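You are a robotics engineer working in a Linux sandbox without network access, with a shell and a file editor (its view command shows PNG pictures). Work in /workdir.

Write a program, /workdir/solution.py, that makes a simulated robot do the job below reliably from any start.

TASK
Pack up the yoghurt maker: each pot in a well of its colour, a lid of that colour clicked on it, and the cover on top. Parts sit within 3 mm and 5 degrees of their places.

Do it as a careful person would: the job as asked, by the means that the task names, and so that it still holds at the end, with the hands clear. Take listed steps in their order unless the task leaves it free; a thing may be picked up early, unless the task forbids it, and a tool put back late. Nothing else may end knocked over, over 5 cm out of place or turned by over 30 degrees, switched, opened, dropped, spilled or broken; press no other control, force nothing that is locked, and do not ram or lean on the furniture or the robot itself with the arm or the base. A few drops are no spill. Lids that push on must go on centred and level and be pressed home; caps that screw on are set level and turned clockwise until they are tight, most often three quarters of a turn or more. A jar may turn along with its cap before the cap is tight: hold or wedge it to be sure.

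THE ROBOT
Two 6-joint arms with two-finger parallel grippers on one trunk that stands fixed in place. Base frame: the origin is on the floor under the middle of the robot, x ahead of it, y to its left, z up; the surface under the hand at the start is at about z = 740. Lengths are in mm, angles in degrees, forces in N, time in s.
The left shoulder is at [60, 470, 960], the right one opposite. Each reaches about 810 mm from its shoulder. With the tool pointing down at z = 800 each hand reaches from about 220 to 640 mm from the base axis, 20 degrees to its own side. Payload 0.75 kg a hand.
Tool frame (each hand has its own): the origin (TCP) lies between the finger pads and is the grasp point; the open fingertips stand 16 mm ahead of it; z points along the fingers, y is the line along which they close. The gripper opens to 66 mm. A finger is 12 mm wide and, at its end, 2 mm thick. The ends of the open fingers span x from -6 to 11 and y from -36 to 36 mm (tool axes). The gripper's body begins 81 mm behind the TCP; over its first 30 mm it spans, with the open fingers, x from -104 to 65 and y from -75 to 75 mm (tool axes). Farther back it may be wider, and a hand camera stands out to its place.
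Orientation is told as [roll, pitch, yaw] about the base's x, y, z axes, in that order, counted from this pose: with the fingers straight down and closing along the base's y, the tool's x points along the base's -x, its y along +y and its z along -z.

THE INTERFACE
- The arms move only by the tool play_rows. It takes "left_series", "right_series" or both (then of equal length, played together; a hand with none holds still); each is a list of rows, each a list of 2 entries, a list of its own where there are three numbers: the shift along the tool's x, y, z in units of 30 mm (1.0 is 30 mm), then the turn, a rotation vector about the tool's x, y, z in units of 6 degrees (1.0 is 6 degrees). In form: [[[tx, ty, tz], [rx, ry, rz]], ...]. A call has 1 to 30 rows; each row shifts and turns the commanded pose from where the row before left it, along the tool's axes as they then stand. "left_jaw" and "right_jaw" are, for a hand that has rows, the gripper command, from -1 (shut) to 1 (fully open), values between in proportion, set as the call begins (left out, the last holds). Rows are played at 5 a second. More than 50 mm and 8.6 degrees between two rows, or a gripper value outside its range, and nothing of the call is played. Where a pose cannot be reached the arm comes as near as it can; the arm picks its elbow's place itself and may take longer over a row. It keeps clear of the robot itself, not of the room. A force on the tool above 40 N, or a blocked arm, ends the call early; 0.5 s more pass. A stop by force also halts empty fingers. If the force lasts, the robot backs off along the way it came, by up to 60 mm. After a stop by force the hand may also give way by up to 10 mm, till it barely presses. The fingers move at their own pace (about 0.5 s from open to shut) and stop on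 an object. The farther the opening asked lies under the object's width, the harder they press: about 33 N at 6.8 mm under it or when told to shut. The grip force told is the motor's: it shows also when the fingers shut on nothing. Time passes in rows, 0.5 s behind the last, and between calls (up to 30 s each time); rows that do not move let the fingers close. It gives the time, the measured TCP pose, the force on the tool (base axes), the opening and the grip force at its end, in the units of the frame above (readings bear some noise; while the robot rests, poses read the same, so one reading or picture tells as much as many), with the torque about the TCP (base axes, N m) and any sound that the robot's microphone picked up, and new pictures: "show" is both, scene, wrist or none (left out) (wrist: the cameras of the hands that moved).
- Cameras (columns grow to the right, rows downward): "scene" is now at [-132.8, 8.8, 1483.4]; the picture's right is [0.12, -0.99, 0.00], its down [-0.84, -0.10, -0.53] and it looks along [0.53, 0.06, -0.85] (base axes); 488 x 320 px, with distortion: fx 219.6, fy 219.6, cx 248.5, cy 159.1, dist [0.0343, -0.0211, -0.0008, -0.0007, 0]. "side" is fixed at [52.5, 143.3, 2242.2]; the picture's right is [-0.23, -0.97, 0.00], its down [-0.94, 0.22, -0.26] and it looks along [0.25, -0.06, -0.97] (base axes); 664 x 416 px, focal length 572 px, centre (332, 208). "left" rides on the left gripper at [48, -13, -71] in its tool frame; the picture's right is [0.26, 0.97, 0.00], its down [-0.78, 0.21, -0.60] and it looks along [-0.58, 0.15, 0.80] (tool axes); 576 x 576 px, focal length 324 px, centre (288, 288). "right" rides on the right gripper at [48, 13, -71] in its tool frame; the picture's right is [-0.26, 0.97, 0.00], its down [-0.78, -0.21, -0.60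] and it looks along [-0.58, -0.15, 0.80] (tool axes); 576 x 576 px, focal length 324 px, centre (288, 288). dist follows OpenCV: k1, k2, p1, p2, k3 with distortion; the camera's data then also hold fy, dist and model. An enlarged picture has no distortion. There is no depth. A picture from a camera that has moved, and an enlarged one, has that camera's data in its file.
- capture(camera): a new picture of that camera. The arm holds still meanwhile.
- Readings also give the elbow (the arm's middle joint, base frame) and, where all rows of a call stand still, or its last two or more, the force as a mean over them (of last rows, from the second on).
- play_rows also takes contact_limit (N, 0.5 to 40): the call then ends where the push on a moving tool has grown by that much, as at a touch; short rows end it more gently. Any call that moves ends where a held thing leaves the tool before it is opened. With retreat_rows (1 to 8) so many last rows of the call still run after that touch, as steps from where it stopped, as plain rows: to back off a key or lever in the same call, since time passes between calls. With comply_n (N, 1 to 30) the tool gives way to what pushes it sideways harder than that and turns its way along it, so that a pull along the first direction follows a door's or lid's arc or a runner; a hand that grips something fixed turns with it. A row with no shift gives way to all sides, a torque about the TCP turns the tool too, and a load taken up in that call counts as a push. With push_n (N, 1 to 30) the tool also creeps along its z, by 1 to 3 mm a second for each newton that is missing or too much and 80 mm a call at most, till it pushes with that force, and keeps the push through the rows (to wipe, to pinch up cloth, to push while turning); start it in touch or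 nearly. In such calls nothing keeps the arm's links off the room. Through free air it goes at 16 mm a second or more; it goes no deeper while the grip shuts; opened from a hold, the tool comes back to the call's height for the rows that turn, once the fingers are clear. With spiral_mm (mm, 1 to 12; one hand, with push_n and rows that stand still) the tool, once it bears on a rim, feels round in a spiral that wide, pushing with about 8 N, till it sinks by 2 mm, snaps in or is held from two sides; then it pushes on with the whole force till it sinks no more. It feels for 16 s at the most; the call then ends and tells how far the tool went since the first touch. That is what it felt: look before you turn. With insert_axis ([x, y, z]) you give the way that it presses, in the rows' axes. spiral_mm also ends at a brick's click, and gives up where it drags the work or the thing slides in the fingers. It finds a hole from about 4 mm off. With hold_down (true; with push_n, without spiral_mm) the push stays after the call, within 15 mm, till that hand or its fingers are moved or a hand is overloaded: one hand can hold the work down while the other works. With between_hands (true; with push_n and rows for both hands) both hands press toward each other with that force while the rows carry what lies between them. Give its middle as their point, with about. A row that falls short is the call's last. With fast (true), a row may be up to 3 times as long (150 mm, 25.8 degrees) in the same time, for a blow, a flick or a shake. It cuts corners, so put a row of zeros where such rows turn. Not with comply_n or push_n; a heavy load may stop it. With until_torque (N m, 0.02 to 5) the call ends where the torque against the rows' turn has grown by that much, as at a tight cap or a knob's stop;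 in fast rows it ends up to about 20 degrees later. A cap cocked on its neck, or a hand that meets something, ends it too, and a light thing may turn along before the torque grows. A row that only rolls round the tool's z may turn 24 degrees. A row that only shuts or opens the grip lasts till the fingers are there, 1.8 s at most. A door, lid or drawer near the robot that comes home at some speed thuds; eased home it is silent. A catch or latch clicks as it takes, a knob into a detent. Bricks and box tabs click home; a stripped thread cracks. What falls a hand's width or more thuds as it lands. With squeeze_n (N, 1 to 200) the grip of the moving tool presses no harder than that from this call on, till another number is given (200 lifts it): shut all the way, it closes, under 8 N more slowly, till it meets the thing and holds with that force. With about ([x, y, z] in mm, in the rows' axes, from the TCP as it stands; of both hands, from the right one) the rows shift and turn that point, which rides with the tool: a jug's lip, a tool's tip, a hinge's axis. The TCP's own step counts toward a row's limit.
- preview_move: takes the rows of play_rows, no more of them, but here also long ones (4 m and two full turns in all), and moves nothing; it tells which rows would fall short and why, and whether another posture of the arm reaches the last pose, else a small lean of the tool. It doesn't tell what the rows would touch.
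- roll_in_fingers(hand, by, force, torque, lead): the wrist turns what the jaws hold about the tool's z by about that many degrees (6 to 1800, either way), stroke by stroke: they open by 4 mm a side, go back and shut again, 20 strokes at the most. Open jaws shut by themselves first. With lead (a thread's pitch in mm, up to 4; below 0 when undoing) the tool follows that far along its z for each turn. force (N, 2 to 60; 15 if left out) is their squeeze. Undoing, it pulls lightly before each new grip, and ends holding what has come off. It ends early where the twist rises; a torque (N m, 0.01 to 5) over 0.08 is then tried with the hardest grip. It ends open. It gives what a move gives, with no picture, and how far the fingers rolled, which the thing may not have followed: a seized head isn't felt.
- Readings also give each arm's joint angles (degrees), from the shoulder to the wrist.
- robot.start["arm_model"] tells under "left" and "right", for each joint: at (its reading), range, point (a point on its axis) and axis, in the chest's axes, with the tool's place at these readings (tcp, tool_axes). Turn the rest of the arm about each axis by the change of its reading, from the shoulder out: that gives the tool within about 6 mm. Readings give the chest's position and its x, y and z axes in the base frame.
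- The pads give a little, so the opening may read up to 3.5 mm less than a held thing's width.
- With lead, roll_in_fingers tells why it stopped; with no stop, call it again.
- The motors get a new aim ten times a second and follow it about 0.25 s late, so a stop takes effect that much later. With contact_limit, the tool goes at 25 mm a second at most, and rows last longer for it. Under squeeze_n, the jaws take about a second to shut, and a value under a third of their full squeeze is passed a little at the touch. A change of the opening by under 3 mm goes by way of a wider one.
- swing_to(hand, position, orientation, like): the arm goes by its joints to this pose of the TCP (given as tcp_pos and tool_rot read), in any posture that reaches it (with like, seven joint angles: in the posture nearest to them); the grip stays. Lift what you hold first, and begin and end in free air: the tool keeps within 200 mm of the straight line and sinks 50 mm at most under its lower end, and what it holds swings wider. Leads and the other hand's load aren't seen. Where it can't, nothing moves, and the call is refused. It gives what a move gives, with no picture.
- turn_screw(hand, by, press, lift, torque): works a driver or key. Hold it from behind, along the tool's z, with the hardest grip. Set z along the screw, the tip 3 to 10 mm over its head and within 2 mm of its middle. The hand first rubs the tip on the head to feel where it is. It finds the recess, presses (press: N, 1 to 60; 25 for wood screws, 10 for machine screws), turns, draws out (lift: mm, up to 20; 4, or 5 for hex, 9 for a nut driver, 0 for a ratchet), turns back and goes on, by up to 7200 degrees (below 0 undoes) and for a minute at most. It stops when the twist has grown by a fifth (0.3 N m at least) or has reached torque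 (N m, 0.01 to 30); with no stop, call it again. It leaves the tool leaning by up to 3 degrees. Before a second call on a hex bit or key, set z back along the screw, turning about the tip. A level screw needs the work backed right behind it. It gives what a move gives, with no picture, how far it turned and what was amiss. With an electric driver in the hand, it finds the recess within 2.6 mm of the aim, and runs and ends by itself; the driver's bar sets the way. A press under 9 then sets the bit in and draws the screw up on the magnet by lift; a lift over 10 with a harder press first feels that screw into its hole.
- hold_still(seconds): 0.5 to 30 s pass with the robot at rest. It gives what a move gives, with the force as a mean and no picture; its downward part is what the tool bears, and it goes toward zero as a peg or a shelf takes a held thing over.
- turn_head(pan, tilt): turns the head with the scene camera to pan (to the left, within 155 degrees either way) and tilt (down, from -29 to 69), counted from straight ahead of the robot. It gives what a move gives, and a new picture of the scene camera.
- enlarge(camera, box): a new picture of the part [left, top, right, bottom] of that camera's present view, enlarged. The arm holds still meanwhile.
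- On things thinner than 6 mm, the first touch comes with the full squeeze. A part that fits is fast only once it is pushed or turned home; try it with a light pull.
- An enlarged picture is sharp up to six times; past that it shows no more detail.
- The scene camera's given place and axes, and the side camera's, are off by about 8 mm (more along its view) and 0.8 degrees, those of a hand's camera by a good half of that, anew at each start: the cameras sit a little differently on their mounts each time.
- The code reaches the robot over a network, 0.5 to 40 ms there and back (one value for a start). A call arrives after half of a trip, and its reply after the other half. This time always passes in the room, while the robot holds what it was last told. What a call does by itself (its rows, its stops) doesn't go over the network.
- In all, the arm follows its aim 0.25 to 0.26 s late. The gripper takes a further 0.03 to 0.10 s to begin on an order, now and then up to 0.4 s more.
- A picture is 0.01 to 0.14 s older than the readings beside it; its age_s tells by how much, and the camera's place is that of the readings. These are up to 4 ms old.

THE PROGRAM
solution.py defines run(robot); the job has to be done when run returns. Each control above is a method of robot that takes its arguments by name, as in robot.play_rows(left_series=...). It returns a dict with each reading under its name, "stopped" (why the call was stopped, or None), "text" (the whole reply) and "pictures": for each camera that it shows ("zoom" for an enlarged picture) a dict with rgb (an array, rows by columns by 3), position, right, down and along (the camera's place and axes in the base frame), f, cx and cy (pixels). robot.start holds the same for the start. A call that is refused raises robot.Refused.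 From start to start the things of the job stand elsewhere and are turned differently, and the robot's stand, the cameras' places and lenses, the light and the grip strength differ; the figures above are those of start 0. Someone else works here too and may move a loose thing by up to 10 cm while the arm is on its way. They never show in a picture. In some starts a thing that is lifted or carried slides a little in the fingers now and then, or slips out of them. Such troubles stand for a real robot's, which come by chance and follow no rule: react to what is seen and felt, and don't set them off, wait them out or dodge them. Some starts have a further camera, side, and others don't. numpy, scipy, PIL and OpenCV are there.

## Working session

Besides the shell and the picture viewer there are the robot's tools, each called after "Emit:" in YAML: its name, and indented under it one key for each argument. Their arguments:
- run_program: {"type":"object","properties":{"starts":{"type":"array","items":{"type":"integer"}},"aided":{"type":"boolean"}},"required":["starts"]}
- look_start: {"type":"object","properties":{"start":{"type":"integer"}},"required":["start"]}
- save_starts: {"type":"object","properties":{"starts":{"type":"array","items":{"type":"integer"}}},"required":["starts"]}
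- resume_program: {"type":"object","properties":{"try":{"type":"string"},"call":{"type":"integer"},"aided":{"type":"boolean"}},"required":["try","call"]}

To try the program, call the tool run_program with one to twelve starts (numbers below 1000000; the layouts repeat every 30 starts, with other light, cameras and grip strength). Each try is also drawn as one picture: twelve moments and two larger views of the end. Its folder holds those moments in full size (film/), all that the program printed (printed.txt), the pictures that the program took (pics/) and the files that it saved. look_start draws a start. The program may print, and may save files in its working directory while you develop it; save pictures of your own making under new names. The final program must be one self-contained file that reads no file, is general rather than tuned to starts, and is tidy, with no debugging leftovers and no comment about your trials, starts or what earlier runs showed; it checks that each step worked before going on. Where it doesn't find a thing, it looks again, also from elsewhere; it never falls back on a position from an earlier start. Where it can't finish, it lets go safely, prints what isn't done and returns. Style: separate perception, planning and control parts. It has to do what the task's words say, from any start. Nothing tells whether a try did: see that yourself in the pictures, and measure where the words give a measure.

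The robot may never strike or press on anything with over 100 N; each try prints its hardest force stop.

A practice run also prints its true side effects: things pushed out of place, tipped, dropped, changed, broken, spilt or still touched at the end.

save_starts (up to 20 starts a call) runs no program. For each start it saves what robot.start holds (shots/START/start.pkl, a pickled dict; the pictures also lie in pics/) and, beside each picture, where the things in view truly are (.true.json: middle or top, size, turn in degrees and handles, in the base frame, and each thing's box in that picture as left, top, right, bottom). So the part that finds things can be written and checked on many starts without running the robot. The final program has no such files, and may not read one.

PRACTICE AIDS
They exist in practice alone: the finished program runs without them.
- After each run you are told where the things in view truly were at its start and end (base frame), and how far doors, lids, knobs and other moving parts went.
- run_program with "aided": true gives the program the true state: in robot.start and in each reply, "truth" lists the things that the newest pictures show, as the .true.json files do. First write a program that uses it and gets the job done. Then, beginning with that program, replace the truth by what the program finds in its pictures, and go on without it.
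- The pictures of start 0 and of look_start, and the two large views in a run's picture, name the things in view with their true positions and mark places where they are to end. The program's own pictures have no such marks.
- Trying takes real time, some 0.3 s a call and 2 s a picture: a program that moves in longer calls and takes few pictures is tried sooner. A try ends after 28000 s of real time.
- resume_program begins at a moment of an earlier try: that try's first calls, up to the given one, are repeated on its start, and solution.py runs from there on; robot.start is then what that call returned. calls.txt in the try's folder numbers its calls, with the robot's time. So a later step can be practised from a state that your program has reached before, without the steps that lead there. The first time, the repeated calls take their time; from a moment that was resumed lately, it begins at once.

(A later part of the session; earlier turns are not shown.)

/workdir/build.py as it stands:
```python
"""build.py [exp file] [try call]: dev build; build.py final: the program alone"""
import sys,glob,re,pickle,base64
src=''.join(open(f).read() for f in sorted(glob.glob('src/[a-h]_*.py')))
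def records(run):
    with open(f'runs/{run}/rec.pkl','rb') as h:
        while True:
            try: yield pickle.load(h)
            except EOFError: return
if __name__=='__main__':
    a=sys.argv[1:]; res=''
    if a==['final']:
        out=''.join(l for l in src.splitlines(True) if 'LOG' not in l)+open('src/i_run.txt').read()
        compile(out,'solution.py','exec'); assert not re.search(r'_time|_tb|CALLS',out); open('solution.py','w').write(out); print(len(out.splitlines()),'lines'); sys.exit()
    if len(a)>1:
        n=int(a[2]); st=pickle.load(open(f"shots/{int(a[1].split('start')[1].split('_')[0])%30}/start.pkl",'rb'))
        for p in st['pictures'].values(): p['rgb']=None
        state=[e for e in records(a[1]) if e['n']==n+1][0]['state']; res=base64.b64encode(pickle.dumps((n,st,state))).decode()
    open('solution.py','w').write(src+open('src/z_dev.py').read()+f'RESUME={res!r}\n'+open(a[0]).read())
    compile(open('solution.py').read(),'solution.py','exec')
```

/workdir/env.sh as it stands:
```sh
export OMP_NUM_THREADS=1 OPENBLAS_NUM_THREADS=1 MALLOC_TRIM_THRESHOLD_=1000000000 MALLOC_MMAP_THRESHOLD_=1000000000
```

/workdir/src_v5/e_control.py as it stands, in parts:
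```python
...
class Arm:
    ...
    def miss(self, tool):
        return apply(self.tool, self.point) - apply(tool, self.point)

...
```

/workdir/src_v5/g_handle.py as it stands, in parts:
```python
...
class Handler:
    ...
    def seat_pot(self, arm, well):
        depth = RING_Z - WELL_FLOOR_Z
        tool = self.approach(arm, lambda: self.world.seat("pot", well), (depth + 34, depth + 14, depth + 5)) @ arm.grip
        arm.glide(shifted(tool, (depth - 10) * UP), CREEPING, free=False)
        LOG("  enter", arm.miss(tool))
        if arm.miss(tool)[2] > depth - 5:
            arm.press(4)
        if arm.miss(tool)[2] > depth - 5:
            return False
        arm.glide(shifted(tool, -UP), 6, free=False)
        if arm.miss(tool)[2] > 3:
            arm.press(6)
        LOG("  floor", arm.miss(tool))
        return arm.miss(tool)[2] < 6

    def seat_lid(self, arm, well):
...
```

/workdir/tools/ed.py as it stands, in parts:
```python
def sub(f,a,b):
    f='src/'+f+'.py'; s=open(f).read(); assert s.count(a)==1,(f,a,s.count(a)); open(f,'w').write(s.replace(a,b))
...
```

```bash
cd /workdir && . ./env.sh && cat > /tmp/e.py <<'E'
exec(open('tools/ed.py').read())
sub('g_handle','        return arm.miss(tool)[2] < 6\n','        return arm.miss(tool)[2] < depth / 2\n')
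E
python /tmp/e.py; cat src/a_geometry.py src/d_plan.py
```

```text
"""Packs up the yoghurt maker: pots into wells of their colour, lids clicked on, cover on top.

Parts: geometry, perception, calibration, planning, control, and the job that ties them together.
Lengths are in mm. Poses are 4x4 matrices. Joint angles and planning angles are in degrees.
"""
from collections import namedtuple
from copy import copy
from dataclasses import dataclass

import cv2
import numpy as np
from scipy.ndimage import gaussian_filter1d
from scipy.optimize import least_squares, lsq_linear
from scipy.sparse import csr_matrix
from scipy.sparse.csgraph import dijkstra
from scipy.spatial import ConvexHull, KDTree
from scipy.spatial.transform import Rotation

# ======================================================================================
# Geometry
# ======================================================================================

UP = np.array([0.0, 0.0, 1.0])
FINGERS_DOWN = np.diag([-1.0, 1.0, -1.0])


def rot(axis, degrees):
    """Rotation matrix, or a stack of them, about axis 0, 1 or 2."""
    angle = np.radians(np.asarray(degrees, float))
    i, j = (axis + 1) % 3, (axis + 2) % 3
    matrix = np.zeros(angle.shape + (3, 3))
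    matrix[..., axis, axis] = 1
    matrix[..., i, i] = matrix[..., j, j] = np.cos(angle)
    matrix[..., j, i] = np.sin(angle)
    matrix[..., i, j] = -np.sin(angle)
    return matrix


def frame(rotation=np.eye(3), position=(0, 0, 0)):
    rotation, position = np.asarray(rotation, float), np.asarray(position, float)
    pose = np.zeros(np.broadcast_shapes(rotation.shape[:-2], position.shape[:-1]) + (4, 4))
    pose[..., :3, :3] = rotation
    pose[..., :3, 3] = position
    pose[..., 3, 3] = 1
    return pose


def inverse(pose):
    return np.linalg.inv(pose)


def apply(pose, points):
    """Points (n x 3) carried by a pose or by a stack of poses."""
    points = np.asarray(points, float)
    shift = pose[..., :3, 3] if points.ndim == 1 else pose[..., None, :3, 3]
    return points @ np.swapaxes(pose[..., :3, :3], -1, -2) + shift


def shifted(pose, shift):
    return frame(pose[..., :3, :3], pose[..., :3, 3] + shift)


def swung(pose, rotation, point):
    """The pose turned about one of its own points."""
    return pose @ frame(rotation, point - rotation @ point)


def twist_to_pose(twist):
    """A twist is a rotation vector in degrees followed by a shift."""
    return frame(cv2.Rodrigues(np.radians(twist[:3]))[0], twist[3:])


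def pose_to_twist(pose):
    return np.r_[Rotation.from_matrix(pose[:3, :3]).as_rotvec(degrees=True), pose[:3, 3]]


def norm(vectors):
    return np.linalg.norm(vectors, axis=-1)


def unit(vectors):
    return vectors / (norm(vectors)[..., None] + 1e-12)


def angle_between(a, b):
    return float(np.degrees(np.arccos(np.clip(unit(a) @ unit(b), -1, 1))))


def turn_onto(a, b):
    """The least rotation that takes direction a to direction b."""
    return cv2.Rodrigues(unit(np.cross(a, b)) * np.radians(angle_between(a, b)))[0]


def heading_of(vector):
    return np.degrees(np.arctan2(vector[..., 1], vector[..., 0]))


def grid(*axes):
    return np.stack(np.meshgrid(*axes, indexing="ij"), axis=-1).reshape(-1, len(axes)).astype(float)


def spokes(count):
    angle = np.linspace(0, 2 * np.pi, count, endpoint=False)
    return np.c_[np.cos(angle), np.sin(angle), np.zeros(count)]


def outline(points):
    """The sides of the points' convex outline on the table, each as its outward normal and offset."""
    return ConvexHull(points[:, :2]).equations


def beyond(sides, points):
    """How far each point lies outside an outline; negative inside."""
    return (points[..., :2] @ sides[:, :2].T + sides[:, 2]).max(-1)


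def resampled(path, stations, at):
    """A path given at stations, read off at other values."""
    return np.stack([np.interp(at, stations, column) for column in np.transpose(path)], axis=-1)


class Kinematics:
    """Closed-form kinematics of one arm, with its dimensions taken from the robot's own model."""

    def __init__(self, start, side):
        model = start["arm_model"][side]
        point = np.array(model["point"])
        upper_arm = point[3] - point[1]
        self.sign = np.sign(model["axis"][0][2])
        self.shoulder = point[1] + np.round(start["chest position"])
        self.upper = norm(upper_arm)
        self.fore = norm(point[5] - point[3])
        self.hand = norm(model["tcp"] - point[5])
        ahead = upper_arm @ rot(2, self.sign * model["at"][0])[:, 0]
        self.crank = np.degrees(np.arctan2(ahead, upper_arm[2])) - model["at"][1]
        self.limits = np.delete(np.array(model["range"]), 2, axis=0)

    def forward(self, q):
        q = np.moveaxis(np.asarray(q, float), -1, 0)
        waist = rot(2, self.sign * q[0])
        forearm = waist @ rot(1, q[1] + q[2])
        tool = forearm @ rot(2, self.sign * q[3]) @ rot(1, q[4]) @ rot(2, self.sign * q[5])
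        elbow = self.shoulder + (waist @ rot(1, q[1] + self.crank))[..., 2] * self.upper
        return frame(tool, elbow + forearm[..., 2] * self.fore + tool[..., 2] * self.hand)

    def wrist(self, pose):
        """The wrist's centre, counted from the shoulder."""
        return pose[..., :3, 3] - pose[..., :3, 2] * self.hand - self.shoulder

    def inverse(self, pose):
        wrist = self.wrist(pose)
        cosine = (norm(wrist) ** 2 - self.upper ** 2 - self.fore ** 2) / (2 * self.upper * self.fore)
        bend = np.arccos(np.clip(cosine, -1, 1))
        lean = (np.arctan2(norm(wrist[..., :2]), wrist[..., 2])
                - np.arctan2(self.fore * np.sin(bend), self.upper + self.fore * np.cos(bend)))
        waist, lean, bend = heading_of(wrist), np.degrees(lean), np.degrees(bend)
        rest = np.swapaxes(rot(2, waist) @ rot(1, lean + bend), -1, -2) @ pose[..., :3, :3]
        return np.stack([self.sign * waist, lean - self.crank, bend + self.crank,
                         self.sign * heading_of(rest[..., 2]),
                         np.degrees(np.arccos(np.clip(rest[..., 2, 2], -1, 1))),
                         self.sign * heading_of(rest[..., 2, :] * [-1, 1, 1])], axis=-1)

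    def bearing(self, point):
        return heading_of(np.asarray(point)[..., :2] - self.shoulder[:2])


# ======================================================================================
# Planning
# ======================================================================================

REACH = 601.0  # of the wrist from the shoulder
LIMIT_MARGIN = np.array([7, -0.6, 5, 45, 5, 15])
SAFE_Z = 865.0  # the empty hand travels above this
MOST_OVERHANG = 90.0
BODY_MARGIN = 8.0  # the shape of the gripper's body is known less well than that of its fingers
CLEAR_OF = {"pot": 40.0, "lid": 28.0, "cover": 32.0}  # the rise that takes the fingertips clear of a part
PITCHES = np.r_[-90, -75, -62, -55:-39:5, -30, -20, -10, 0, 7, 15:45:5, 45:68:2.5, 71, 75, 90]
TURNS = {"pot": np.arange(0, 360, 10), "lid": np.arange(0, 360, 10), "cover": np.array([0, 180])}
WIDTH = {"pot": 2 * POT_RADIUS, "lid": 2 * LID_RADIUS, "cover": HANDLE_SIZE[1]}
GRASP_GAP = {"pot": OPEN_GAP, "lid": OPEN_GAP, "cover": 36.0}
RELEASE_GAP = {"pot": 61.0, "lid": 62.0, "cover": 30.0}
IMPOSSIBLE, RELAY_COST, MISHAP_COST = 1e3, 5.0, 1.5

# The arm takes a thing with this grip (the tool's pose in the thing's frame) and sets it down: on a
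# free spot if one is given, else in its seat at this well.
Move = namedtuple("Move", "cost arm thing grip spot well", defaults=[None] * 5)
NO_MOVE = Move(IMPOSSIBLE)


def cheapest(moves):
    return min([NO_MOVE, *moves], key=lambda move: move.cost)


def grips(arm, kind, pose):
    """Tool poses in the frame of a part at this pose, by pitch and by turn about the part's axis."""
    rotation = rot(1, -PITCHES) @ FINGERS_DOWN
    tips = np.array(finger_section(0, 0)) * [1, 0, 1] - GRIP_POINT
    dip = -(rotation @ tips.T)[:, 2].min(1)
    height = {"pot": np.full(len(dip), 52.0), "lid": dip + 2.2, "cover": dip + COVER_SIZE[2] + 2.5}[kind]
    tools = frame(rotation, height[:, None] * UP - rotation @ GRIP_POINT)
    if kind != "cover":
        tools = np.vstack([tools, overturned(kind) @ tools])
    return turns(arm, kind, pose) @ tools[:, None]


def turns(arm, kind, pose):
    """The turns that leave a part's shape as it is; a round part's begin straight away from the shoulder."""
    away = (pose[:3, 3] - arm.kinematics.shoulder) * [1, 1, 0] if abs(pose[2, 2]) > 0.7 else UP
    return frame(rot(2, TURNS[kind] + (kind != "cover") * heading_of(away @ pose[:3, :3])))


def nearest_turn(kind, pose, like):
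    """The pose turned about its axis, as far as the part's shape allows, to be most like another."""
    turn = heading_of((inverse(pose) @ like)[:3, 0])
    return pose @ frame(rot(2, 180 * np.round(turn / 180) if kind == "cover" else turn))


def regripped(thing, planned, grip):
    """The same grip on a thing whose pose has been measured anew."""
    return inverse(thing.pose) @ nearest_turn(thing.kind, thing.pose, planned) @ grip


def withdrawn(tools, distance):
    """Tool poses moved up, square to the fingers' closing line, so that these slide off what is between them."""
    closing = tools[..., :3, 1]
    return shifted(tools, distance * unit(UP - closing * closing[..., 2:]))


def lean_cost(lean, seating):
    """A part goes into the base best from a hand that stands upright."""
    scale, limit = (22, 41) if seating else (64, 76)
    return (lean / scale) ** 2 + IMPOSSIBLE * (lean > limit)


def least_lean(arm, points):
    """About how far the hand must lean out to reach these points of the table."""
    span = norm(points[..., :2] - arm.kinematics.shoulder[:2])
    return np.degrees(np.arcsin(np.clip((span - 582) / 208, 0, 1)))


def joint_strain(arm, tools):
    """How awkward each series of close tool poses is for the arm."""
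    joints, wrist = arm.kinematics.inverse(tools) - arm.offsets, arm.kinematics.wrist(tools)
    low, high = arm.kinematics.limits.T
    possible = ((joints > low + LIMIT_MARGIN) & (joints < high - LIMIT_MARGIN)).all(-1)
    possible &= (abs(joints[..., 0]) < 110) & (joints[..., 4] > 5)
    possible &= (norm(wrist) < REACH) & (norm(wrist[..., :2]) > 150)
    strain = ((joints[..., 3] / 60) ** 2 + (joints[..., 5] / 110) ** 2 + np.exp((norm(wrist) - 594) / 6)
              + np.maximum(25 - joints[..., 4], 0) / 10 + np.maximum(joints[..., [1, 2]] - [66, 150], 0).sum(-1) / 2)
    smooth = np.ptp(joints[..., [3, 5]], axis=-2).max(-1) < 50
    return np.where(possible.all(-1) & smooth, strain.max(-1), IMPOSSIBLE)


def stations(tools):
    """The poses on the way down to each of these."""
    return np.stack([withdrawn(tools, distance) for distance in (0, 14, 35, 70)], axis=-3)


def posture_cost(arm, tools, seating):
    lean = np.degrees(np.arccos(np.clip(-tools[..., 2, 2], -1, 1)))
    return (joint_strain(arm, stations(tools)) + lean_cost(lean, seating)
            + IMPOSSIBLE * (abs(tools[..., 2, 1]) > 0.6))


def clearance(solids, points, ceiling):
    """How far the points are from the solids; those above the ceiling count as clear."""
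    room, low = np.full(points.shape[:-1], 50.0), points[..., 2] < ceiling
    room[low] = distance_to(solids, points[low])
    return room


def within_reach(kinematics, tools):
    """The tool poses, drawn in toward the shoulder as far as the arm needs."""
    wrist = kinematics.wrist(tools)
    excess = np.maximum(norm(wrist[..., :2]) - np.sqrt(np.maximum(REACH ** 2 - wrist[..., 2] ** 2, 0)), 0)
    return shifted(tools, -excess[..., None] * unit(wrist * [1, 1, 0]))


def swept(kinematics, start, end, anchor, places):
    """Tool poses that take a point of the tool along these places, the wrist turning evenly from start to end.

    Where the way makes the forearm steeper, the hand bows with it, so that the wrist never straightens and flips.
    """
    even = np.linspace(kinematics.inverse(start), kinematics.inverse(end), len(places))
    tools, outward = kinematics.forward(even), rot(2, kinematics.bearing(places))
    attitude = rot(2, -kinematics.bearing(apply(tools, anchor))) @ tools[:, :3, :3]
    unbowed = frame(outward @ attitude, places - outward @ attitude @ anchor)
    steeper = (kinematics.inverse(unbowed) - even)[:, 1:3].sum(1)
    spare = np.maximum(even[:, 4] * np.cos(np.radians(even[:, 3])) - 14, 0)
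    rotation = outward @ rot(1, np.maximum(steeper - spare, 0)) @ attitude
    return frame(rotation, places - rotation @ anchor)


def legs_by(kinematics, start, across, end):
    """The joint paths up from a pose, along a series of poses, and down to a pose."""
    across = within_reach(kinematics, across)
    up, down = (frame(pose[:3, :3], np.linspace(pose[:3, 3], top[:3, 3], 10))
                for pose, top in ((start, across[0]), (end, across[-1])))
    joints = np.unwrap(kinematics.inverse(np.vstack([up, across, down[::-1]])), period=360, axis=0)
    return np.split(joints, [len(up), -len(down)])


def flight(arm, tool):
    """The way of the empty hand: up, straight across above everything, and down to the tool pose."""
    kinematics, wrist = arm.kinematics, -arm.kinematics.hand * UP
    across = swept(kinematics, arm.tool, tool, wrist, np.linspace(apply(arm.tool, wrist), apply(tool, wrist), 25))
    lift = np.maximum(SAFE_Z - apply(across, hand_points(arm.gap))[..., 2].min(1), 0)
    return legs_by(kinematics, arm.tool, shifted(across, lift[:, None] * UP), tool)


def parked(kinematics):
    """High above the shoulder, where the hand is out of the other's way and hides nothing."""
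    return frame(rot(1, -25) @ FINGERS_DOWN, kinematics.shoulder + [300, 0, 215])


class Planner:
    """Chooses arms, grips, places and ways that keep the hand clear of what the map holds."""

    def __init__(self, world, arms):
        self.world, self.arms = world, arms
        self.mishaps = {arm: [] for arm in arms}  # the tool's poses when steps failed

    def wariness(self, arm, tools):
        """The cost of tool poses much like those in which a step has failed before."""
        changes = (inverse(failed) @ tools for failed in self.mishaps[arm])
        return sum(MISHAP_COST * (norm(change[:, :3, 3]) < 70) * (norm(change[:, :3, :3] - np.eye(3)).max(1) < 0.25)
                   for change in changes)

    def edge_cost(self, points):
        """The cost of the hand's points sticking out over the table's edges, or over the robot's own stand."""
        overhang = self.world.overhang(points).max(-1)
        fouls = ((points[..., 0] < STAND_FRONT) & (points[..., 2] < STAND_TOP + 20)).any(-1)
        return (np.maximum(overhang - 20, 0) / 35) ** 2 + IMPOSSIBLE * ((overhang > MOST_OVERHANG) | fouls)

    def strain(self, arm, thing, pose, grip, gap, seating=False):
        """The cost of coming down to a thing at this pose with each grip, the fingers this far apart."""
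        tools = pose @ grip
        cost = posture_cost(arm, tools, seating) + self.wariness(arm, tools)
        possible = cost < IMPOSSIBLE
        if possible.any():
            hand = hand_points(gap)
            points = apply(stations(tools[possible]), hand)
            near = [solid for solid in self.world.solids(thing) if distance_to([solid], pose[:3, 3]) < 230]
            room = clearance(near, points, SAFE_Z).min(1)
            leeway = (room - BODY_MARGIN * (hand[:, 2] < -40)).min(1)
            floor = min(TABLE_Z, apply(pose, edge_points(thing.kind))[:, 2].min())
            height = (points[:, 0, :, 2] - floor - (hand[:, 2] < -20) * (BOARD_SIZE[2] + 5)).min(1)
            boards = clearance(self.world.boards, points[:, 0], TABLE_Z + BOARD_SIZE[2] - 2).min(1)
            cost[possible] += (IMPOSSIBLE * ((room.min(1) < 1.5) | (height < 0)) + self.edge_cost(points[:, 0])
                               + 6 * np.exp(-np.maximum(leeway, -6) / 4) + 5 * np.exp(-boards / 5))
        return cost

    def transfer(self, thing, start, goal, seating):
        """The best way for either arm to take a thing from start to goal."""
        options = []
        for arm in self.arms:
            taking, putting = (grips(arm, thing.kind, pose) for pose in (start, goal))
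            least = posture_cost(arm, start @ taking, False).min(1) + posture_cost(arm, goal @ putting, seating).min(1)
            options += zip(least, [arm] * len(least), taking, putting)
        best = NO_MOVE
        for least, arm, taking, putting in sorted(options, key=lambda option: option[0]):
            if least >= best.cost:
                break
            cost = (self.strain(arm, thing, start, taking, GRASP_GAP[thing.kind])
                    + self.strain(arm, thing, goal, putting, RELEASE_GAP[thing.kind], seating).min())
            best = cheapest([best, Move(cost.min(), arm, thing, taking[cost.argmin()])])
        return best

    def relay(self, thing, spot, goal, seating):
        """The move to a spot from which the thing can be taken on to a goal, at the cost of both."""
        onward = self.transfer(thing, spot, goal, seating).cost + RELAY_COST
        first = self.transfer(thing, thing.pose, spot, False) if onward < IMPOSSIBLE else NO_MOVE
        return first._replace(cost=first.cost + onward, spot=spot)

    def packing(self, thing, well):
        """The next move that brings a thing to its seat: straight there, by a relay, or turning it up by halves."""
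        seat = self.world.seat(thing.kind, well)
        best = self.transfer(thing, thing.pose, seat, True)._replace(well=well)
        for tried, spot in enumerate(self.spots(thing, seat)):
            if best.cost < RELAY_COST + (2 if tried < 3 else 10):
                return best
            best = cheapest([best, self.relay(thing, spot, seat, True)])
        if best.cost >= IMPOSSIBLE and thing.fallen and thing.kind != "cover":
            return self.turning(thing, seat)
        return best

    def turning(self, thing, seat):
        """The move that lays an overturned part on its side, or else takes it as it lies to a roomier spot."""
        kind, best, spots = thing.kind, NO_MOVE, list(self.spots(thing, seat))
        for tried, spot in enumerate(spots):
            if tried < 3 or best.cost >= IMPOSSIBLE:
                sides = (resting(kind, rot(2, yaw) @ rot(1, 90), spot[:3, 3]) for yaw in range(0, 360, 45))
                best = cheapest([best, *(self.relay(thing, side, spot, False) for side in sides)])
        if best.cost < IMPOSSIBLE:
            return best
        goals = (resting(kind, thing.pose[:3, :3], spot[:3, 3])
                 for spot in spots if norm(spot[:3, 3] - thing.middle) > 80)
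        return cheapest(self.transfer(thing, thing.pose, goal, False)._replace(spot=goal) for goal in goals)

    def spots(self, thing, seat):
        """Free, flat places between a thing and its seat, well in from the table's edges; the best first."""
        world, radius = self.world, norm(edge_points(thing.kind)[:, :2]).max()
        places = grid(np.arange(260, world.base.pose[0, 3] + 101, 10), np.arange(*WORK_AREA[:, 1], 10), [TABLE_Z])
        places = places[beyond(world.table, places) < 20 - radius]
        ground = world.ground(places[:, None] + spokes(12) * 42)
        places[:, 2] = ground[:, 0]
        room = distance_to(world.solids(thing), places + 5 * UP) - radius
        cost = (4 * np.exp(-np.maximum(room, 0) / 20) + 4 * np.exp(beyond(world.table, places) / 50)
                + IMPOSSIBLE * ((np.ptp(ground, axis=1) > 0) | (room < 18)))
        for end, seating, weight in ((thing.middle, False, 2), (seat[:3, 3], True, 1)):
            leans = np.array([np.maximum(least_lean(arm, places), least_lean(arm, end)) for arm in self.arms])
            cost += norm(places - end) / 500 + weight * lean_cost(np.minimum(leans, 75), seating).min(0)
        for _ in range(12):
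            if len(cost) and cost.min() < IMPOSSIBLE:
                place = places[cost.argmin()]
                cost = cost + IMPOSSIBLE * (norm(places - place) < 45)
                yield frame(rot(2, heading_of(thing.pose[:3, 0])), place)

    def next_move(self):
        """Deals first with what lies astray on the base, then fills the wells that are hardest to reach."""
        world, kind = self.world, self.world.stage()
        loose = [thing for thing in world.things if thing.kind == kind and not (thing.packed or thing.lost)]
        wells = sorted(world.open_wells(kind), key=lambda well: -min(
            norm(world.seat(kind, well)[:3, 3] - arm.kinematics.shoulder) for arm in self.arms))
        strays = [thing for thing in loose if world.on_base(thing)]
        for things in (strays, loose):
            for well in wells:
                room = apply(world.seat(kind, well), edge_points(kind))
                in_the_way = {stray for stray in strays if distance_to(stray.solids, room).min() <= 0}
                move = cheapest(self.packing(thing, well) for thing in things
                                if (well is None or thing.colour == WELL_COLOURS[well]) and in_the_way <= {thing})
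                if move.cost < IMPOSSIBLE:
                    return move
        return NO_MOVE

    def setting_down(self, arm, goal):
        """The goal, turned about its axis as best suits the grip that the arm has; None if no turn does."""
        turned = turns(arm, arm.load.kind, goal)
        cost = self.strain(arm, arm.load, goal, turned @ arm.grip, RELEASE_GAP[arm.load.kind])
        return goal @ turned[cost.argmin()] if cost.min() < IMPOSSIBLE else None

    def lookout(self, arm, tool):
        """A pose back from this one, with much the same turn, from which the camera sees between the fingers."""
        leans, backs = grid(np.arange(-45, 46, 7.5), [0, 65, 110, 170]).T
        shares = np.array([0, 0.3, 0.6, 1])[:, None]
        tools = tool @ frame(rot(1, shares * leans)) @ frame(position=-(shares * backs)[..., None] * UP)
        points = apply(tools, hand_points(OPEN_GAP))
        room = np.minimum(clearance(self.world.solids(), points, SAFE_Z), points[..., 2] - TABLE_Z).min(-1)
        cost = (joint_strain(arm, np.swapaxes(tools, 0, 1)) + self.edge_cost(points[-1])
                + (leans / 20) ** 2 + abs(backs - 65) / 20 + 3 * (1 + tools[-1, :, 2, 2])
                + IMPOSSIBLE * (room.min(0) < np.minimum(room[0], 8) - 1))
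        return tools[-1, cost.argmin()] if cost.min() < IMPOSSIBLE else tool

    def viewpoint(self, arm, target, distance, pitch, turn):
        """A tool pose from which the hand's camera sees the target, leaning out or standing back as need be."""
        for extra in range(0, 70, 10):
            rotation = rot(2, arm.kinematics.bearing(target)) @ rot(1, -pitch - extra) @ FINGERS_DOWN @ rot(2, turn)
            sights = np.arange(distance, distance + 300, 20)[:, None] * unit(np.array([0, -0.15, 1]))
            tools = frame(rotation, target - apply(arm.mount, sights) @ rotation.T)
            points = apply(tools, hand_points(OPEN_GAP))
            good = ((joint_strain(arm, tools[:, None]) < IMPOSSIBLE) & (points[..., 2].min(1) > SAFE_Z)
                    & (self.world.overhang(points).max(1) < MOST_OVERHANG - 30))
            if good.any():
                return tools[good][0]
        return None

    def lane(self, arm, start, end, radius):
        """The way across the table for a load's middle: round things rather than over them, away from the edges."""
        world = self.world
        nodes = np.vstack([start[:2], end[:2], grid(*(np.arange(low, high, 12) for low, high in WORK_AREA.T))])
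        span, outside = norm(nodes - arm.kinematics.shoulder[:2]), beyond(world.table, nodes)
        height = world.relief(nodes, radius + 18, arm.load) - TABLE_Z
        cost = (1 + height / 12 + 8 * np.exp(np.minimum(outside, 60) / 30)
                + 50 * ((span > max(*span[:2], 560) + 5) | (span < min(*span[:2], 330) - 5)))
        a, b = KDTree(nodes).query_pairs(28, output_type="ndarray").T
        graph = csr_matrix(((norm(nodes[a] - nodes[b]) + 0.1) * (cost[a] + cost[b]), (a, b)), (len(nodes),) * 2)
        onward, way = dijkstra(graph, directed=False, indices=1, return_predecessors=True)[1], [0]
        while way[-1] != 1:
            way.append(onward[way[-1]])
        run = np.r_[0, np.cumsum(norm(np.diff(nodes[way], axis=0)) + 1e-3)]
        places = resampled(nodes[way], run, np.linspace(0, run[-1], 16 + int(run[-1] / 8)))
        chord = np.linspace(start, end, len(places))
        bulge = np.pad(places - chord[:, :2], ((10, 10), (0, 0)), "reflect", reflect_type="odd")
        return chord + np.insert(gaussian_filter1d(bulge, 2.0, axis=0)[10:-10], 2, 0, axis=1)

    def carriage(self, arm, tool):
        """The way of a loaded hand to a tool pose, no higher than the things below call for."""
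        kind, load = arm.load.kind, inverse(arm.grip)
        body, anchor = apply(load, edge_points(kind)), apply(load, SHAPES[kind].height / 2 * UP)
        places = self.lane(arm, apply(arm.tool, anchor), apply(tool, anchor), norm(edge_points(kind)[:, :2]).max())
        across = within_reach(arm.kinematics, swept(arm.kinematics, arm.tool, tool, anchor, places))
        places = apply(across, anchor)
        points = apply(across, np.vstack([body, hand_points(arm.gap)]))
        relief = self.world.relief(points, 9, arm.load)
        needed = places[:, 2] + (relief + np.where(relief > TABLE_Z + 30, 24, 16) - points[..., 2]).max(1)
        needed[[0, -1]] = np.maximum(needed, places[:, 2])[[0, -1]]
        run = np.r_[0, np.cumsum(norm(np.diff(places[:, :2], axis=0)) + 1)]
        heights = (needed - 1.2 * abs(run[:, None] - run)).max(1)
        return legs_by(arm.kinematics, arm.tool, shifted(across, (heights - places[:, 2])[:, None] * UP), tool)
```

```bash
cd /workdir && . ./env.sh && python build.py final && awk 'length>120' solution.py | wc -l; grep -n "LOG\|open(\|import os\|pickle\|truth\|_n =\|_all\|_t0" solution.py; python -m pyflakes solution.py 2>&1 | head; grep -n "#" solution.py | grep -v "=====" | cut -c1-150; grep -n "print(" solution.py; cp solution.py final_v1.py
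```

```text
2246 lines
0
python3.13: No module named pyflakes
20:# Geometry
168:# Shapes. Each part's frame stands in the middle of its underside, z up.
174:STAND_FRONT, STAND_TOP = 198.0, 850.0  # the robot's own stand, with a margin
188:GRAZING = 0.15  # a face that is turned less than this toward the eye shows no colour of its own
191:GRIP_POINT = np.array([2.5, 0, 8])  # the middle of the pads, in the tool frame
260:# Points on edges between one of a part's colours and something else: where each lies, the way the
261:# edge runs, the way that leads out of the colour, the colour, and how far the edge is trusted.
401:# Perception: pictures, and parts fitted to their edges
688:# Perception: the map of the table
693:PATCH_Z = {"pot": 35.0, "lid": 10.0, "cover": 75.0}  # the height of the middle of a part's colour
695:NEAR = 380.0  # only from nearer than this does a part's size in the picture tell its height
703:    doubt: float  # how far off the pose may be, in mm
855:        self.vacant = []  # kinds and places that a close look proved wrong; they are less readily believed again
1185:# Perception: calibration of the joints' offsets and the cameras' mounts
1241:# Planning
1244:REACH = 601.0  # of the wrist from the shoulder
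1246:SAFE_Z = 865.0  # the empty hand travels above this
1248:BODY_MARGIN = 8.0  # the shape of the gripper's body is known less well than that of its fingers
1249:CLEAR_OF = {"pot": 40.0, "lid": 28.0, "cover": 32.0}  # the rise that takes the fingertips clear of a part
1257:# The arm takes a thing with this grip (the tool's pose in the thing's frame) and sets it down: on a
1258:# free spot if one is given, else in its seat at this well.
1394:        self.mishaps = {arm: [] for arm in arms}  # the tool's poses when steps failed
1576:# Control
1579:STIFFNESS = np.array([43.0, 265, 227, 78, 37, 10.4])  # N m per radian
1580:LEAST_STEP = 0.02  # degrees
1581:BLOCKING_FORCE, MOST_MISS = 12.0, 16.0  # more than the joints' friction can account for
1582:# What a fine move may miss by, as a twist in the base's axes.
1585:FAST, CARRYING, SLOW, CREEPING = 36.0, 26.0, 12.0, 3.0  # mm per row
1786:# Control: the looks that keep the map and the calibration right
1789:HAND_DOUBT, SCENE_DOUBT = 0.004, 0.005  # mm per mm of distance
1791:# Views of the hand's camera: its distance, the hand's pitch and the hand's turn.
1944:# Control: taking parts and setting them down
1950:# The cover's way in: its lean toward one corner, that corner's distance inside the rim's, and its height.
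2147:# The job
2164:        self.plans_dropped = 0  # in a row
2214:            print(f"Setback: {setback}.")
2246:    print(f"Not done: {', '.join(undone)}." if undone else "The yoghurt maker is packed.")
```

```bash
cd /workdir && cat src/c_percep.py
```

```text
# ======================================================================================
# Perception: pictures, and parts fitted to their edges
# ======================================================================================

HUES = np.array([[0.62, -0.21], [0.48, 0.115], [-0.52, 0.02]])
WORK_AREA = np.array([[210.0, -700], [820, 1000]])
OVERHEAD_MM = 1.25


class Sighting(namedtuple("Sighting", "pose weight shown support")):
    """A fitted pose, its weight matrix, the share of the edges open to view, and the share of these found."""

    @property
    def merit(self):
        return self.support * self.shown ** 0.3


def sample(image, pixels):
    flat = pixels.reshape(-1, pixels.shape[-2], 2).astype(np.float32)
    values = cv2.remap(image, flat, None, cv2.INTER_LINEAR, borderMode=cv2.BORDER_REPLICATE)
    return values.reshape(pixels.shape[:-1] + image.shape[2:])


def chroma(rgb, floor):
    total = rgb.sum(-1) + floor
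    return (rgb[..., 0] - rgb[..., 2]) / total, (rgb[..., 1] - (rgb[..., 0] + rgb[..., 2]) / 2) / total


def falling(lines):
    return (lines[:, 4:-12] - lines[:, 12:-4] + lines[:, 6:-10] - lines[:, 10:-6]) / 2


def told_pose(picture):
    axes = np.array([picture["right"], picture["down"], picture["along"]]).T
    return frame(Rotation.from_matrix(axes).as_matrix(), picture["position"])


class Lens:
    """A pinhole camera at a pose."""

    def __init__(self, picture, pose):
        self.pose, self.focal = pose, picture["f"]
        self.centre = np.array([picture["cx"], picture["cy"]]) - 0.5
        self.size = np.array(picture["rgb"].shape[1::-1])

    @property
    def eye(self):
        return self.pose[:3, 3]

    @property
    def matrix(self):
        """Takes directions in the world to homogeneous pixels."""
        return np.c_[np.eye(3, 2) * self.focal, np.r_[self.centre, 1]] @ self.pose[:3, :3].T

    def project(self, points):
        """Pixels of points given in the camera's frame."""
        return points[..., :2] / np.maximum(points[..., 2:], 1e-3) * self.focal + self.centre

    def pixels(self, points):
        return self.project(apply(inverse(self.pose), points))

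    def at_height(self, pixels, z):
        ray = np.insert((pixels - self.centre) / self.focal, 2, 1, axis=-1) @ self.pose[:3, :3].T
        return self.eye + ray * (z - self.eye[2]) / np.minimum(ray[..., 2:], -1e-3)

    def holds(self, pixels, margin=4):
        return ((pixels > margin) & (pixels < self.size - 1 - margin)).all(-1)

    def normals(self, pose, marks):
        """Pixels of the marks of a part at this pose in the camera's frame, and the way out of each edge."""
        pixels = self.project(apply(pose, marks.point))
        along, out = (self.project(apply(pose, marks.point + 0.1 * way)) - pixels for way in (marks.along, marks.out))
        normal = unit(along[:, ::-1] * [1, -1])
        return pixels, normal * np.sign((normal * out).sum(1))[:, None]


class View(Lens):
    """A white-balanced picture with a map of how strongly each colour shows."""

    def __init__(self, picture, pose):
        super().__init__(picture, pose)
        rgb = picture["rgb"].astype(np.float32)
        self._develop(rgb / self._white(rgb))

    def with_image(self, image):
        view = copy(self)
        view._develop(image)
        return view

    def _develop(self, image):
        self.image, smooth = image, cv2.GaussianBlur(image, (0, 0), 0.7)
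        warm, green = chroma(smooth, 0.12)
        self.maps = []
        for hue in HUES:
            way = unit(hue).astype(np.float32)
            along, across = warm * way[0] + green * way[1], abs(green * way[0] - warm * way[1])
            strength = np.clip((along / float(norm(hue)) - 0.15) / 0.5, 0, 1)
            self.maps.append(strength * np.clip((0.3 * along + 0.02 - across) / 0.04, 0, 1))
        palest, brightest = smooth.min(2), smooth.max(2)
        self.maps.append(np.log(palest + 0.04) / 1.8)
        self.maps.append(np.clip((0.45 - brightest) / 0.3, 0, 1))
        self.green = (green > 0.05) & (abs(warm) < 0.15) & (brightest > 0.2)

    @staticmethod
    def _white(rgb):
        pixels = rgb[::3, ::3].reshape(-1, 3)
        warm, green = chroma(pixels, 1)
        grey = pixels[(abs(warm - 0.03) < 0.2) & (abs(green) < 0.035) & (pixels.sum(1) > 90)]
        if len(grey) < 0.01 * len(pixels):
            return np.float32(np.percentile(pixels, 95) + 1)
        return np.median(grey[grey.sum(1) >= np.median(grey.sum(1))], axis=0)

    def edges(self, kind, pixels, normals, colours, reach):
        """Seeks along each normal where its colour ends; gives the places and which were found.

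        Gloss washes colours out, so it also counts where something paler begins, or where glare ends.
        """
        steps = np.arange(-reach - 4, reach + 4.01, 0.5)
        lines = pixels[:, None] + normals[:, None] * steps[:, None]
        level = np.zeros(lines.shape[:2], np.float32)
        for colour in np.unique(colours):
            level[colours == colour] = sample(self.maps[colour], lines[colours == colour])
        fall = falling(level)
        if kind in ("pot", "lid"):
            paling = -falling(sample(self.maps[WHITE], lines)) * (colours != WHITE)[:, None]
            fall = np.maximum(fall, 0.45 * np.tanh(paling / 0.1))
        if kind in ("lid", "cover"):
            dimming = falling(sample(self.image, lines)).max(2) * (sample(self.maps[DARK], lines[:, 14:-2]) < 0.5)
            fall = np.maximum(fall, 0.45 * np.tanh(dimming / 0.3))
        best = np.argmax(fall * np.exp(-0.5 * (steps[8:-8] / (1.2 * reach)) ** 2), axis=1)
        offset, span = steps[8:-8][best], np.arange(-2.5, 2.51, 0.5)
        for _ in range(2):
            rgb = sample(self.image, pixels[:, None] + normals[:, None] * (offset[:, None] + span)[..., None])
            inside, outside = rgb[:, :2].mean(1, keepdims=True), rgb[:, -2:].mean(1, keepdims=True)
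            contrast = inside - outside
            share = np.clip(((rgb - outside) * contrast).sum(2) / ((contrast ** 2).sum(2) + 1e-6), 0, 1)
            offset = offset + np.clip((share[:, 1:] + share[:, :-1]).sum(1) / 4 - 2.5, -1.5, 1.5)
        found = pixels + normals * offset[:, None]
        return found, (fall[np.arange(len(best)), best] > 0.33) & self.holds(found)


def overhead(pictures, pose):
    """Joins pictures taken from one pose into a view of the work area that looks straight down."""
    eye = pose[:3, 3]
    width, height = (np.ptp(WORK_AREA, axis=0)[::-1] / OVERHEAD_MM + 120).astype(int)
    centre = np.array([width, height]) / 2 - (eye[:2] - WORK_AREA.mean(0))[::-1] / OVERHEAD_MM
    total = np.full((height, width, 4), 1e-6, np.float32)
    joined = {"rgb": total, "f": (eye[2] - TABLE_Z) / OVERHEAD_MM, "cx": centre[0], "cy": centre[1]}
    down = Lens(joined, frame([[0, -1, 0], [-1, 0, 0], [0, 0, -1]], eye))
    for picture in pictures:
        lens = Lens(picture, pose @ inverse(told_pose(pictures[0])) @ told_pose(picture))
        across, along = (np.clip(np.minimum(np.arange(n), np.arange(n)[::-1]), 0, 20) for n in lens.size)
        weighted = np.float32(np.insert(picture["rgb"], 3, 1, axis=2) * np.minimum.outer(along, across)[..., None])
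        total += cv2.warpPerspective(weighted, down.matrix @ inverse(lens.matrix), (width, height))
    return View({**joined, "rgb": total[..., :3] / (total[..., 3:] + 1e-3)}, down.pose)


def marks_in_view(lens, kind, colour, pose, hidden):
    """The marks that a camera can see of a part at this pose in its frame, and the trust in all of them."""
    marks = SHAPES[kind].marks(inverse(pose)[:3, 3], colour)
    points = apply(pose, marks.point)
    shows = lens.holds(lens.project(points)) & (points[:, 2] > 20)
    if hidden and shows.any():
        shows &= ~hidden(apply(lens.pose, points), lens.eye)
    return choose(marks, shows), marks.trust.sum()


def fit(view, kind, colour, guess, spread, reach, hidden=None):
    """Fits a part's edges to a view, from a guessed pose in the world.

    spread is the guess's uncertainty as a twist about the part's top, reach how far to seek (mm),
    and hidden(points, eye) tells which points of the world other things hide.
    """
    height = SHAPES[kind].height
    start = pose = inverse(view.pose) @ guess
    about_top = np.eye(6)
    about_top[3, 1], about_top[4, 0] = np.radians([height, -height])
    prior = about_top.T @ np.diag(1 / np.asarray(spread, float) ** 2) @ about_top
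    scale = view.focal / max(apply(pose, height * UP)[2], 40)
    reach, last = max(reach * scale, 4), False
    while not last:
        last, reach = reach <= 3, max(round(reach), 3)
        marks, whole = marks_in_view(view, kind, colour, pose, hidden)
        if len(marks.point) < 12:
            return Sighting(guess, None, 0, 0)
        pixels, normals = view.normals(pose, marks)
        edges, found = view.edges(kind, pixels, normals, marks.colour, reach)
        beside = np.where(found[:, None], edges, pixels) + np.where(marks.colour == WHITE, -2, 4)[:, None] * normals
        clear = sample(view.maps[DARK], beside) < 0.85
        shown = marks.trust[clear].sum()
        points, trust, edges, normals = (field[found & clear] for field in (marks.point, marks.trust, edges, normals))
        if len(points) < 12:
            return Sighting(guess, None, shown / whole, 0)
        noise = np.hypot(0.3, 0.1 * scale) * np.sqrt(max(1, len(points) / 25))
        for _ in range(5):
            seen = apply(pose, points)
            miss = ((view.project(seen) - edges) * normals).sum(1)
            slope = np.c_[normals, -(normals * seen[:, :2]).sum(1) / seen[:, 2]] * view.focal / seen[:, 2:]
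            slope = slope @ pose[:3, :3]
            jacobian = np.c_[np.radians(np.cross(points, slope)), slope]
            share = trust / (1 + (miss / (reach / 4)) ** 2) ** 2 / (noise * reach / 3) ** 2
            weight = jacobian.T @ (jacobian * share[:, None])
            pull = jacobian.T @ (miss * share) + prior @ pose_to_twist(inverse(start) @ pose)
            pose = pose @ twist_to_pose(-np.linalg.solve(weight + prior, pull))
        reach *= 0.62
    matched = trust[abs(miss) < max(1.0, 0.5 * scale)].sum()
    if colour in (RED, YELLOW, BLUE):
        within = pixels + np.linspace(0.1, 0.9, 5)[:, None, None] * (pixels.mean(0) - pixels)
        matched *= min(sample(view.maps[colour], within).mean() / 0.2, 1)
    return Sighting(view.pose @ pose, weight, shown / whole, matched / shown)


def match(view, kind, colour, guess, reach, hidden=None):
    """Slides a guessed pose across the line of sight, by up to reach; gives the best score and its pose."""
    pose = inverse(view.pose) @ guess
    depth = apply(pose, SHAPES[kind].height * UP)[2]
    marks, _ = marks_in_view(view, kind, colour, pose, hidden)
    if depth < 30 or len(marks.point) < 12:
        return 0, guess
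    marks = choose(marks, slice(None, None, 1 + len(marks.point) // 120))
    pixels, normals = view.normals(pose, marks)
    scale, trust = view.focal / depth, np.maximum(marks.trust, 0.5)
    band = max(1.5, 1.3 * scale)
    steps = np.arange(-reach * scale, reach * scale + band / 2, band * 0.7)
    shifts = grid(steps, steps)[:, None]
    score = -0.03 * (norm(shifts[:, 0]) / (reach * scale)) ** 2
    for colour in np.unique(marks.colour):
        some = marks.colour == colour
        places = shifts + pixels[some]
        inside, outside = (sample(view.maps[colour], places + way * band * normals[some]) for way in (-1, 1))
        score += (np.clip(inside - outside, -1, 1) * view.holds(places, 0)) @ trust[some] / (trust.sum() + 10)
    return score.max(), shifted(guess, view.pose[:3, :3] @ np.r_[shifts[score.argmax(), 0] / scale, 0])


def align(view, kind, colour, guess, reach, hidden=None):
    return match(view, kind, colour, guess, reach, hidden)[1]


def shortlist(view, kind, colour, guesses, reach, count, hidden=None):
    """The guesses that match best, aligned."""
    matches = [match(view, kind, colour, guess, reach, hidden) for guess in guesses]
    return [pose for _, pose in sorted(matches, key=lambda found: -found[0])[:count]]


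def find_fingers(views, tool):
    """Fits the open fingers to the latest of their camera's views.

    A finger's face may gleam in any one picture, but the fingers keep their place while all else changes,
    so each pixel is taken from where it is darkest, or second darkest.
    """
    images = np.sort([view.image for view in views], axis=0)[:2]
    guesses = [shifted(tool, depth * views[-1].pose[:3, 2]) for depth in range(-18, 19, 6)]
    return max((fit(view, "fingers", DARK, align(view, "fingers", DARK, guess, 14), [0.5] * 3 + [6] * 3, 3)
                for view in map(views[-1].with_image, images) for guess in guesses), key=lambda found: found.merit)


def find_base(view, hidden=None):
    """Searches an overhead view for the pattern of coloured rings."""
    step, z = 3.0, TABLE_Z + RING_Z
    xs, ys = (np.arange(low, high, step) for low, high in WORK_AREA.T)
    pixels = view.pixels(grid(xs, ys, [z])).reshape(len(xs), len(ys), 2)
    radius = norm(grid(range(-14, 15), range(-14, 15))).reshape(29, 29) * step
    ring, around = abs(radius - 30) < 3.5, abs(radius - 38.5) < 3
    kernel = (ring / ring.sum() - around / around.sum()).astype(np.float32)
    rings = [np.pad(cv2.filter2D(sample(tint, pixels), -1, kernel), 30) for tint in view.maps[:3]]
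    best = (0, 0, 0)
    for yaw in range(0, 360, 3):
        starts = np.round(WELLS @ rot(2, yaw).T / step).astype(int) + 30
        score = sum(rings[colour][i:i + len(xs), j:j + len(ys)] for (i, j, _), colour in zip(starts, WELL_COLOURS))
        best = max(best, (score.max(), score.argmax(), yaw))
    guess = frame(rot(2, best[2]), [xs[best[1] // len(ys)], ys[best[1] % len(ys)], TABLE_Z])
    return fit(view, "base", None, guess, [0.5, 0.5, 5, 8, 8, 3], 6, hidden)


def find_boards(view):
    """The green boards in an overhead view, each as a pose and a box."""
    mask = cv2.morphologyEx(view.green.astype(np.uint8), cv2.MORPH_OPEN, np.ones((5, 5)))
    mask = cv2.morphologyEx(mask, cv2.MORPH_CLOSE, np.ones((21, 21)))
    boards = []
    for contour in cv2.findContours(mask, cv2.RETR_EXTERNAL, cv2.CHAIN_APPROX_SIMPLE)[0]:
        if cv2.contourArea(contour) * OVERHEAD_MM ** 2 > 0.15 * BOARD_SIZE[:2].prod():
            points = view.at_height(contour[:, 0], TABLE_Z + BOARD_SIZE[2])
            middle, size, yaw = cv2.minAreaRect(points[:, :2].astype(np.float32))
            boards.append((frame(rot(2, yaw), [*middle, TABLE_Z]), Box.standing(np.r_[size, BOARD_SIZE[2]])))
    return boards
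```

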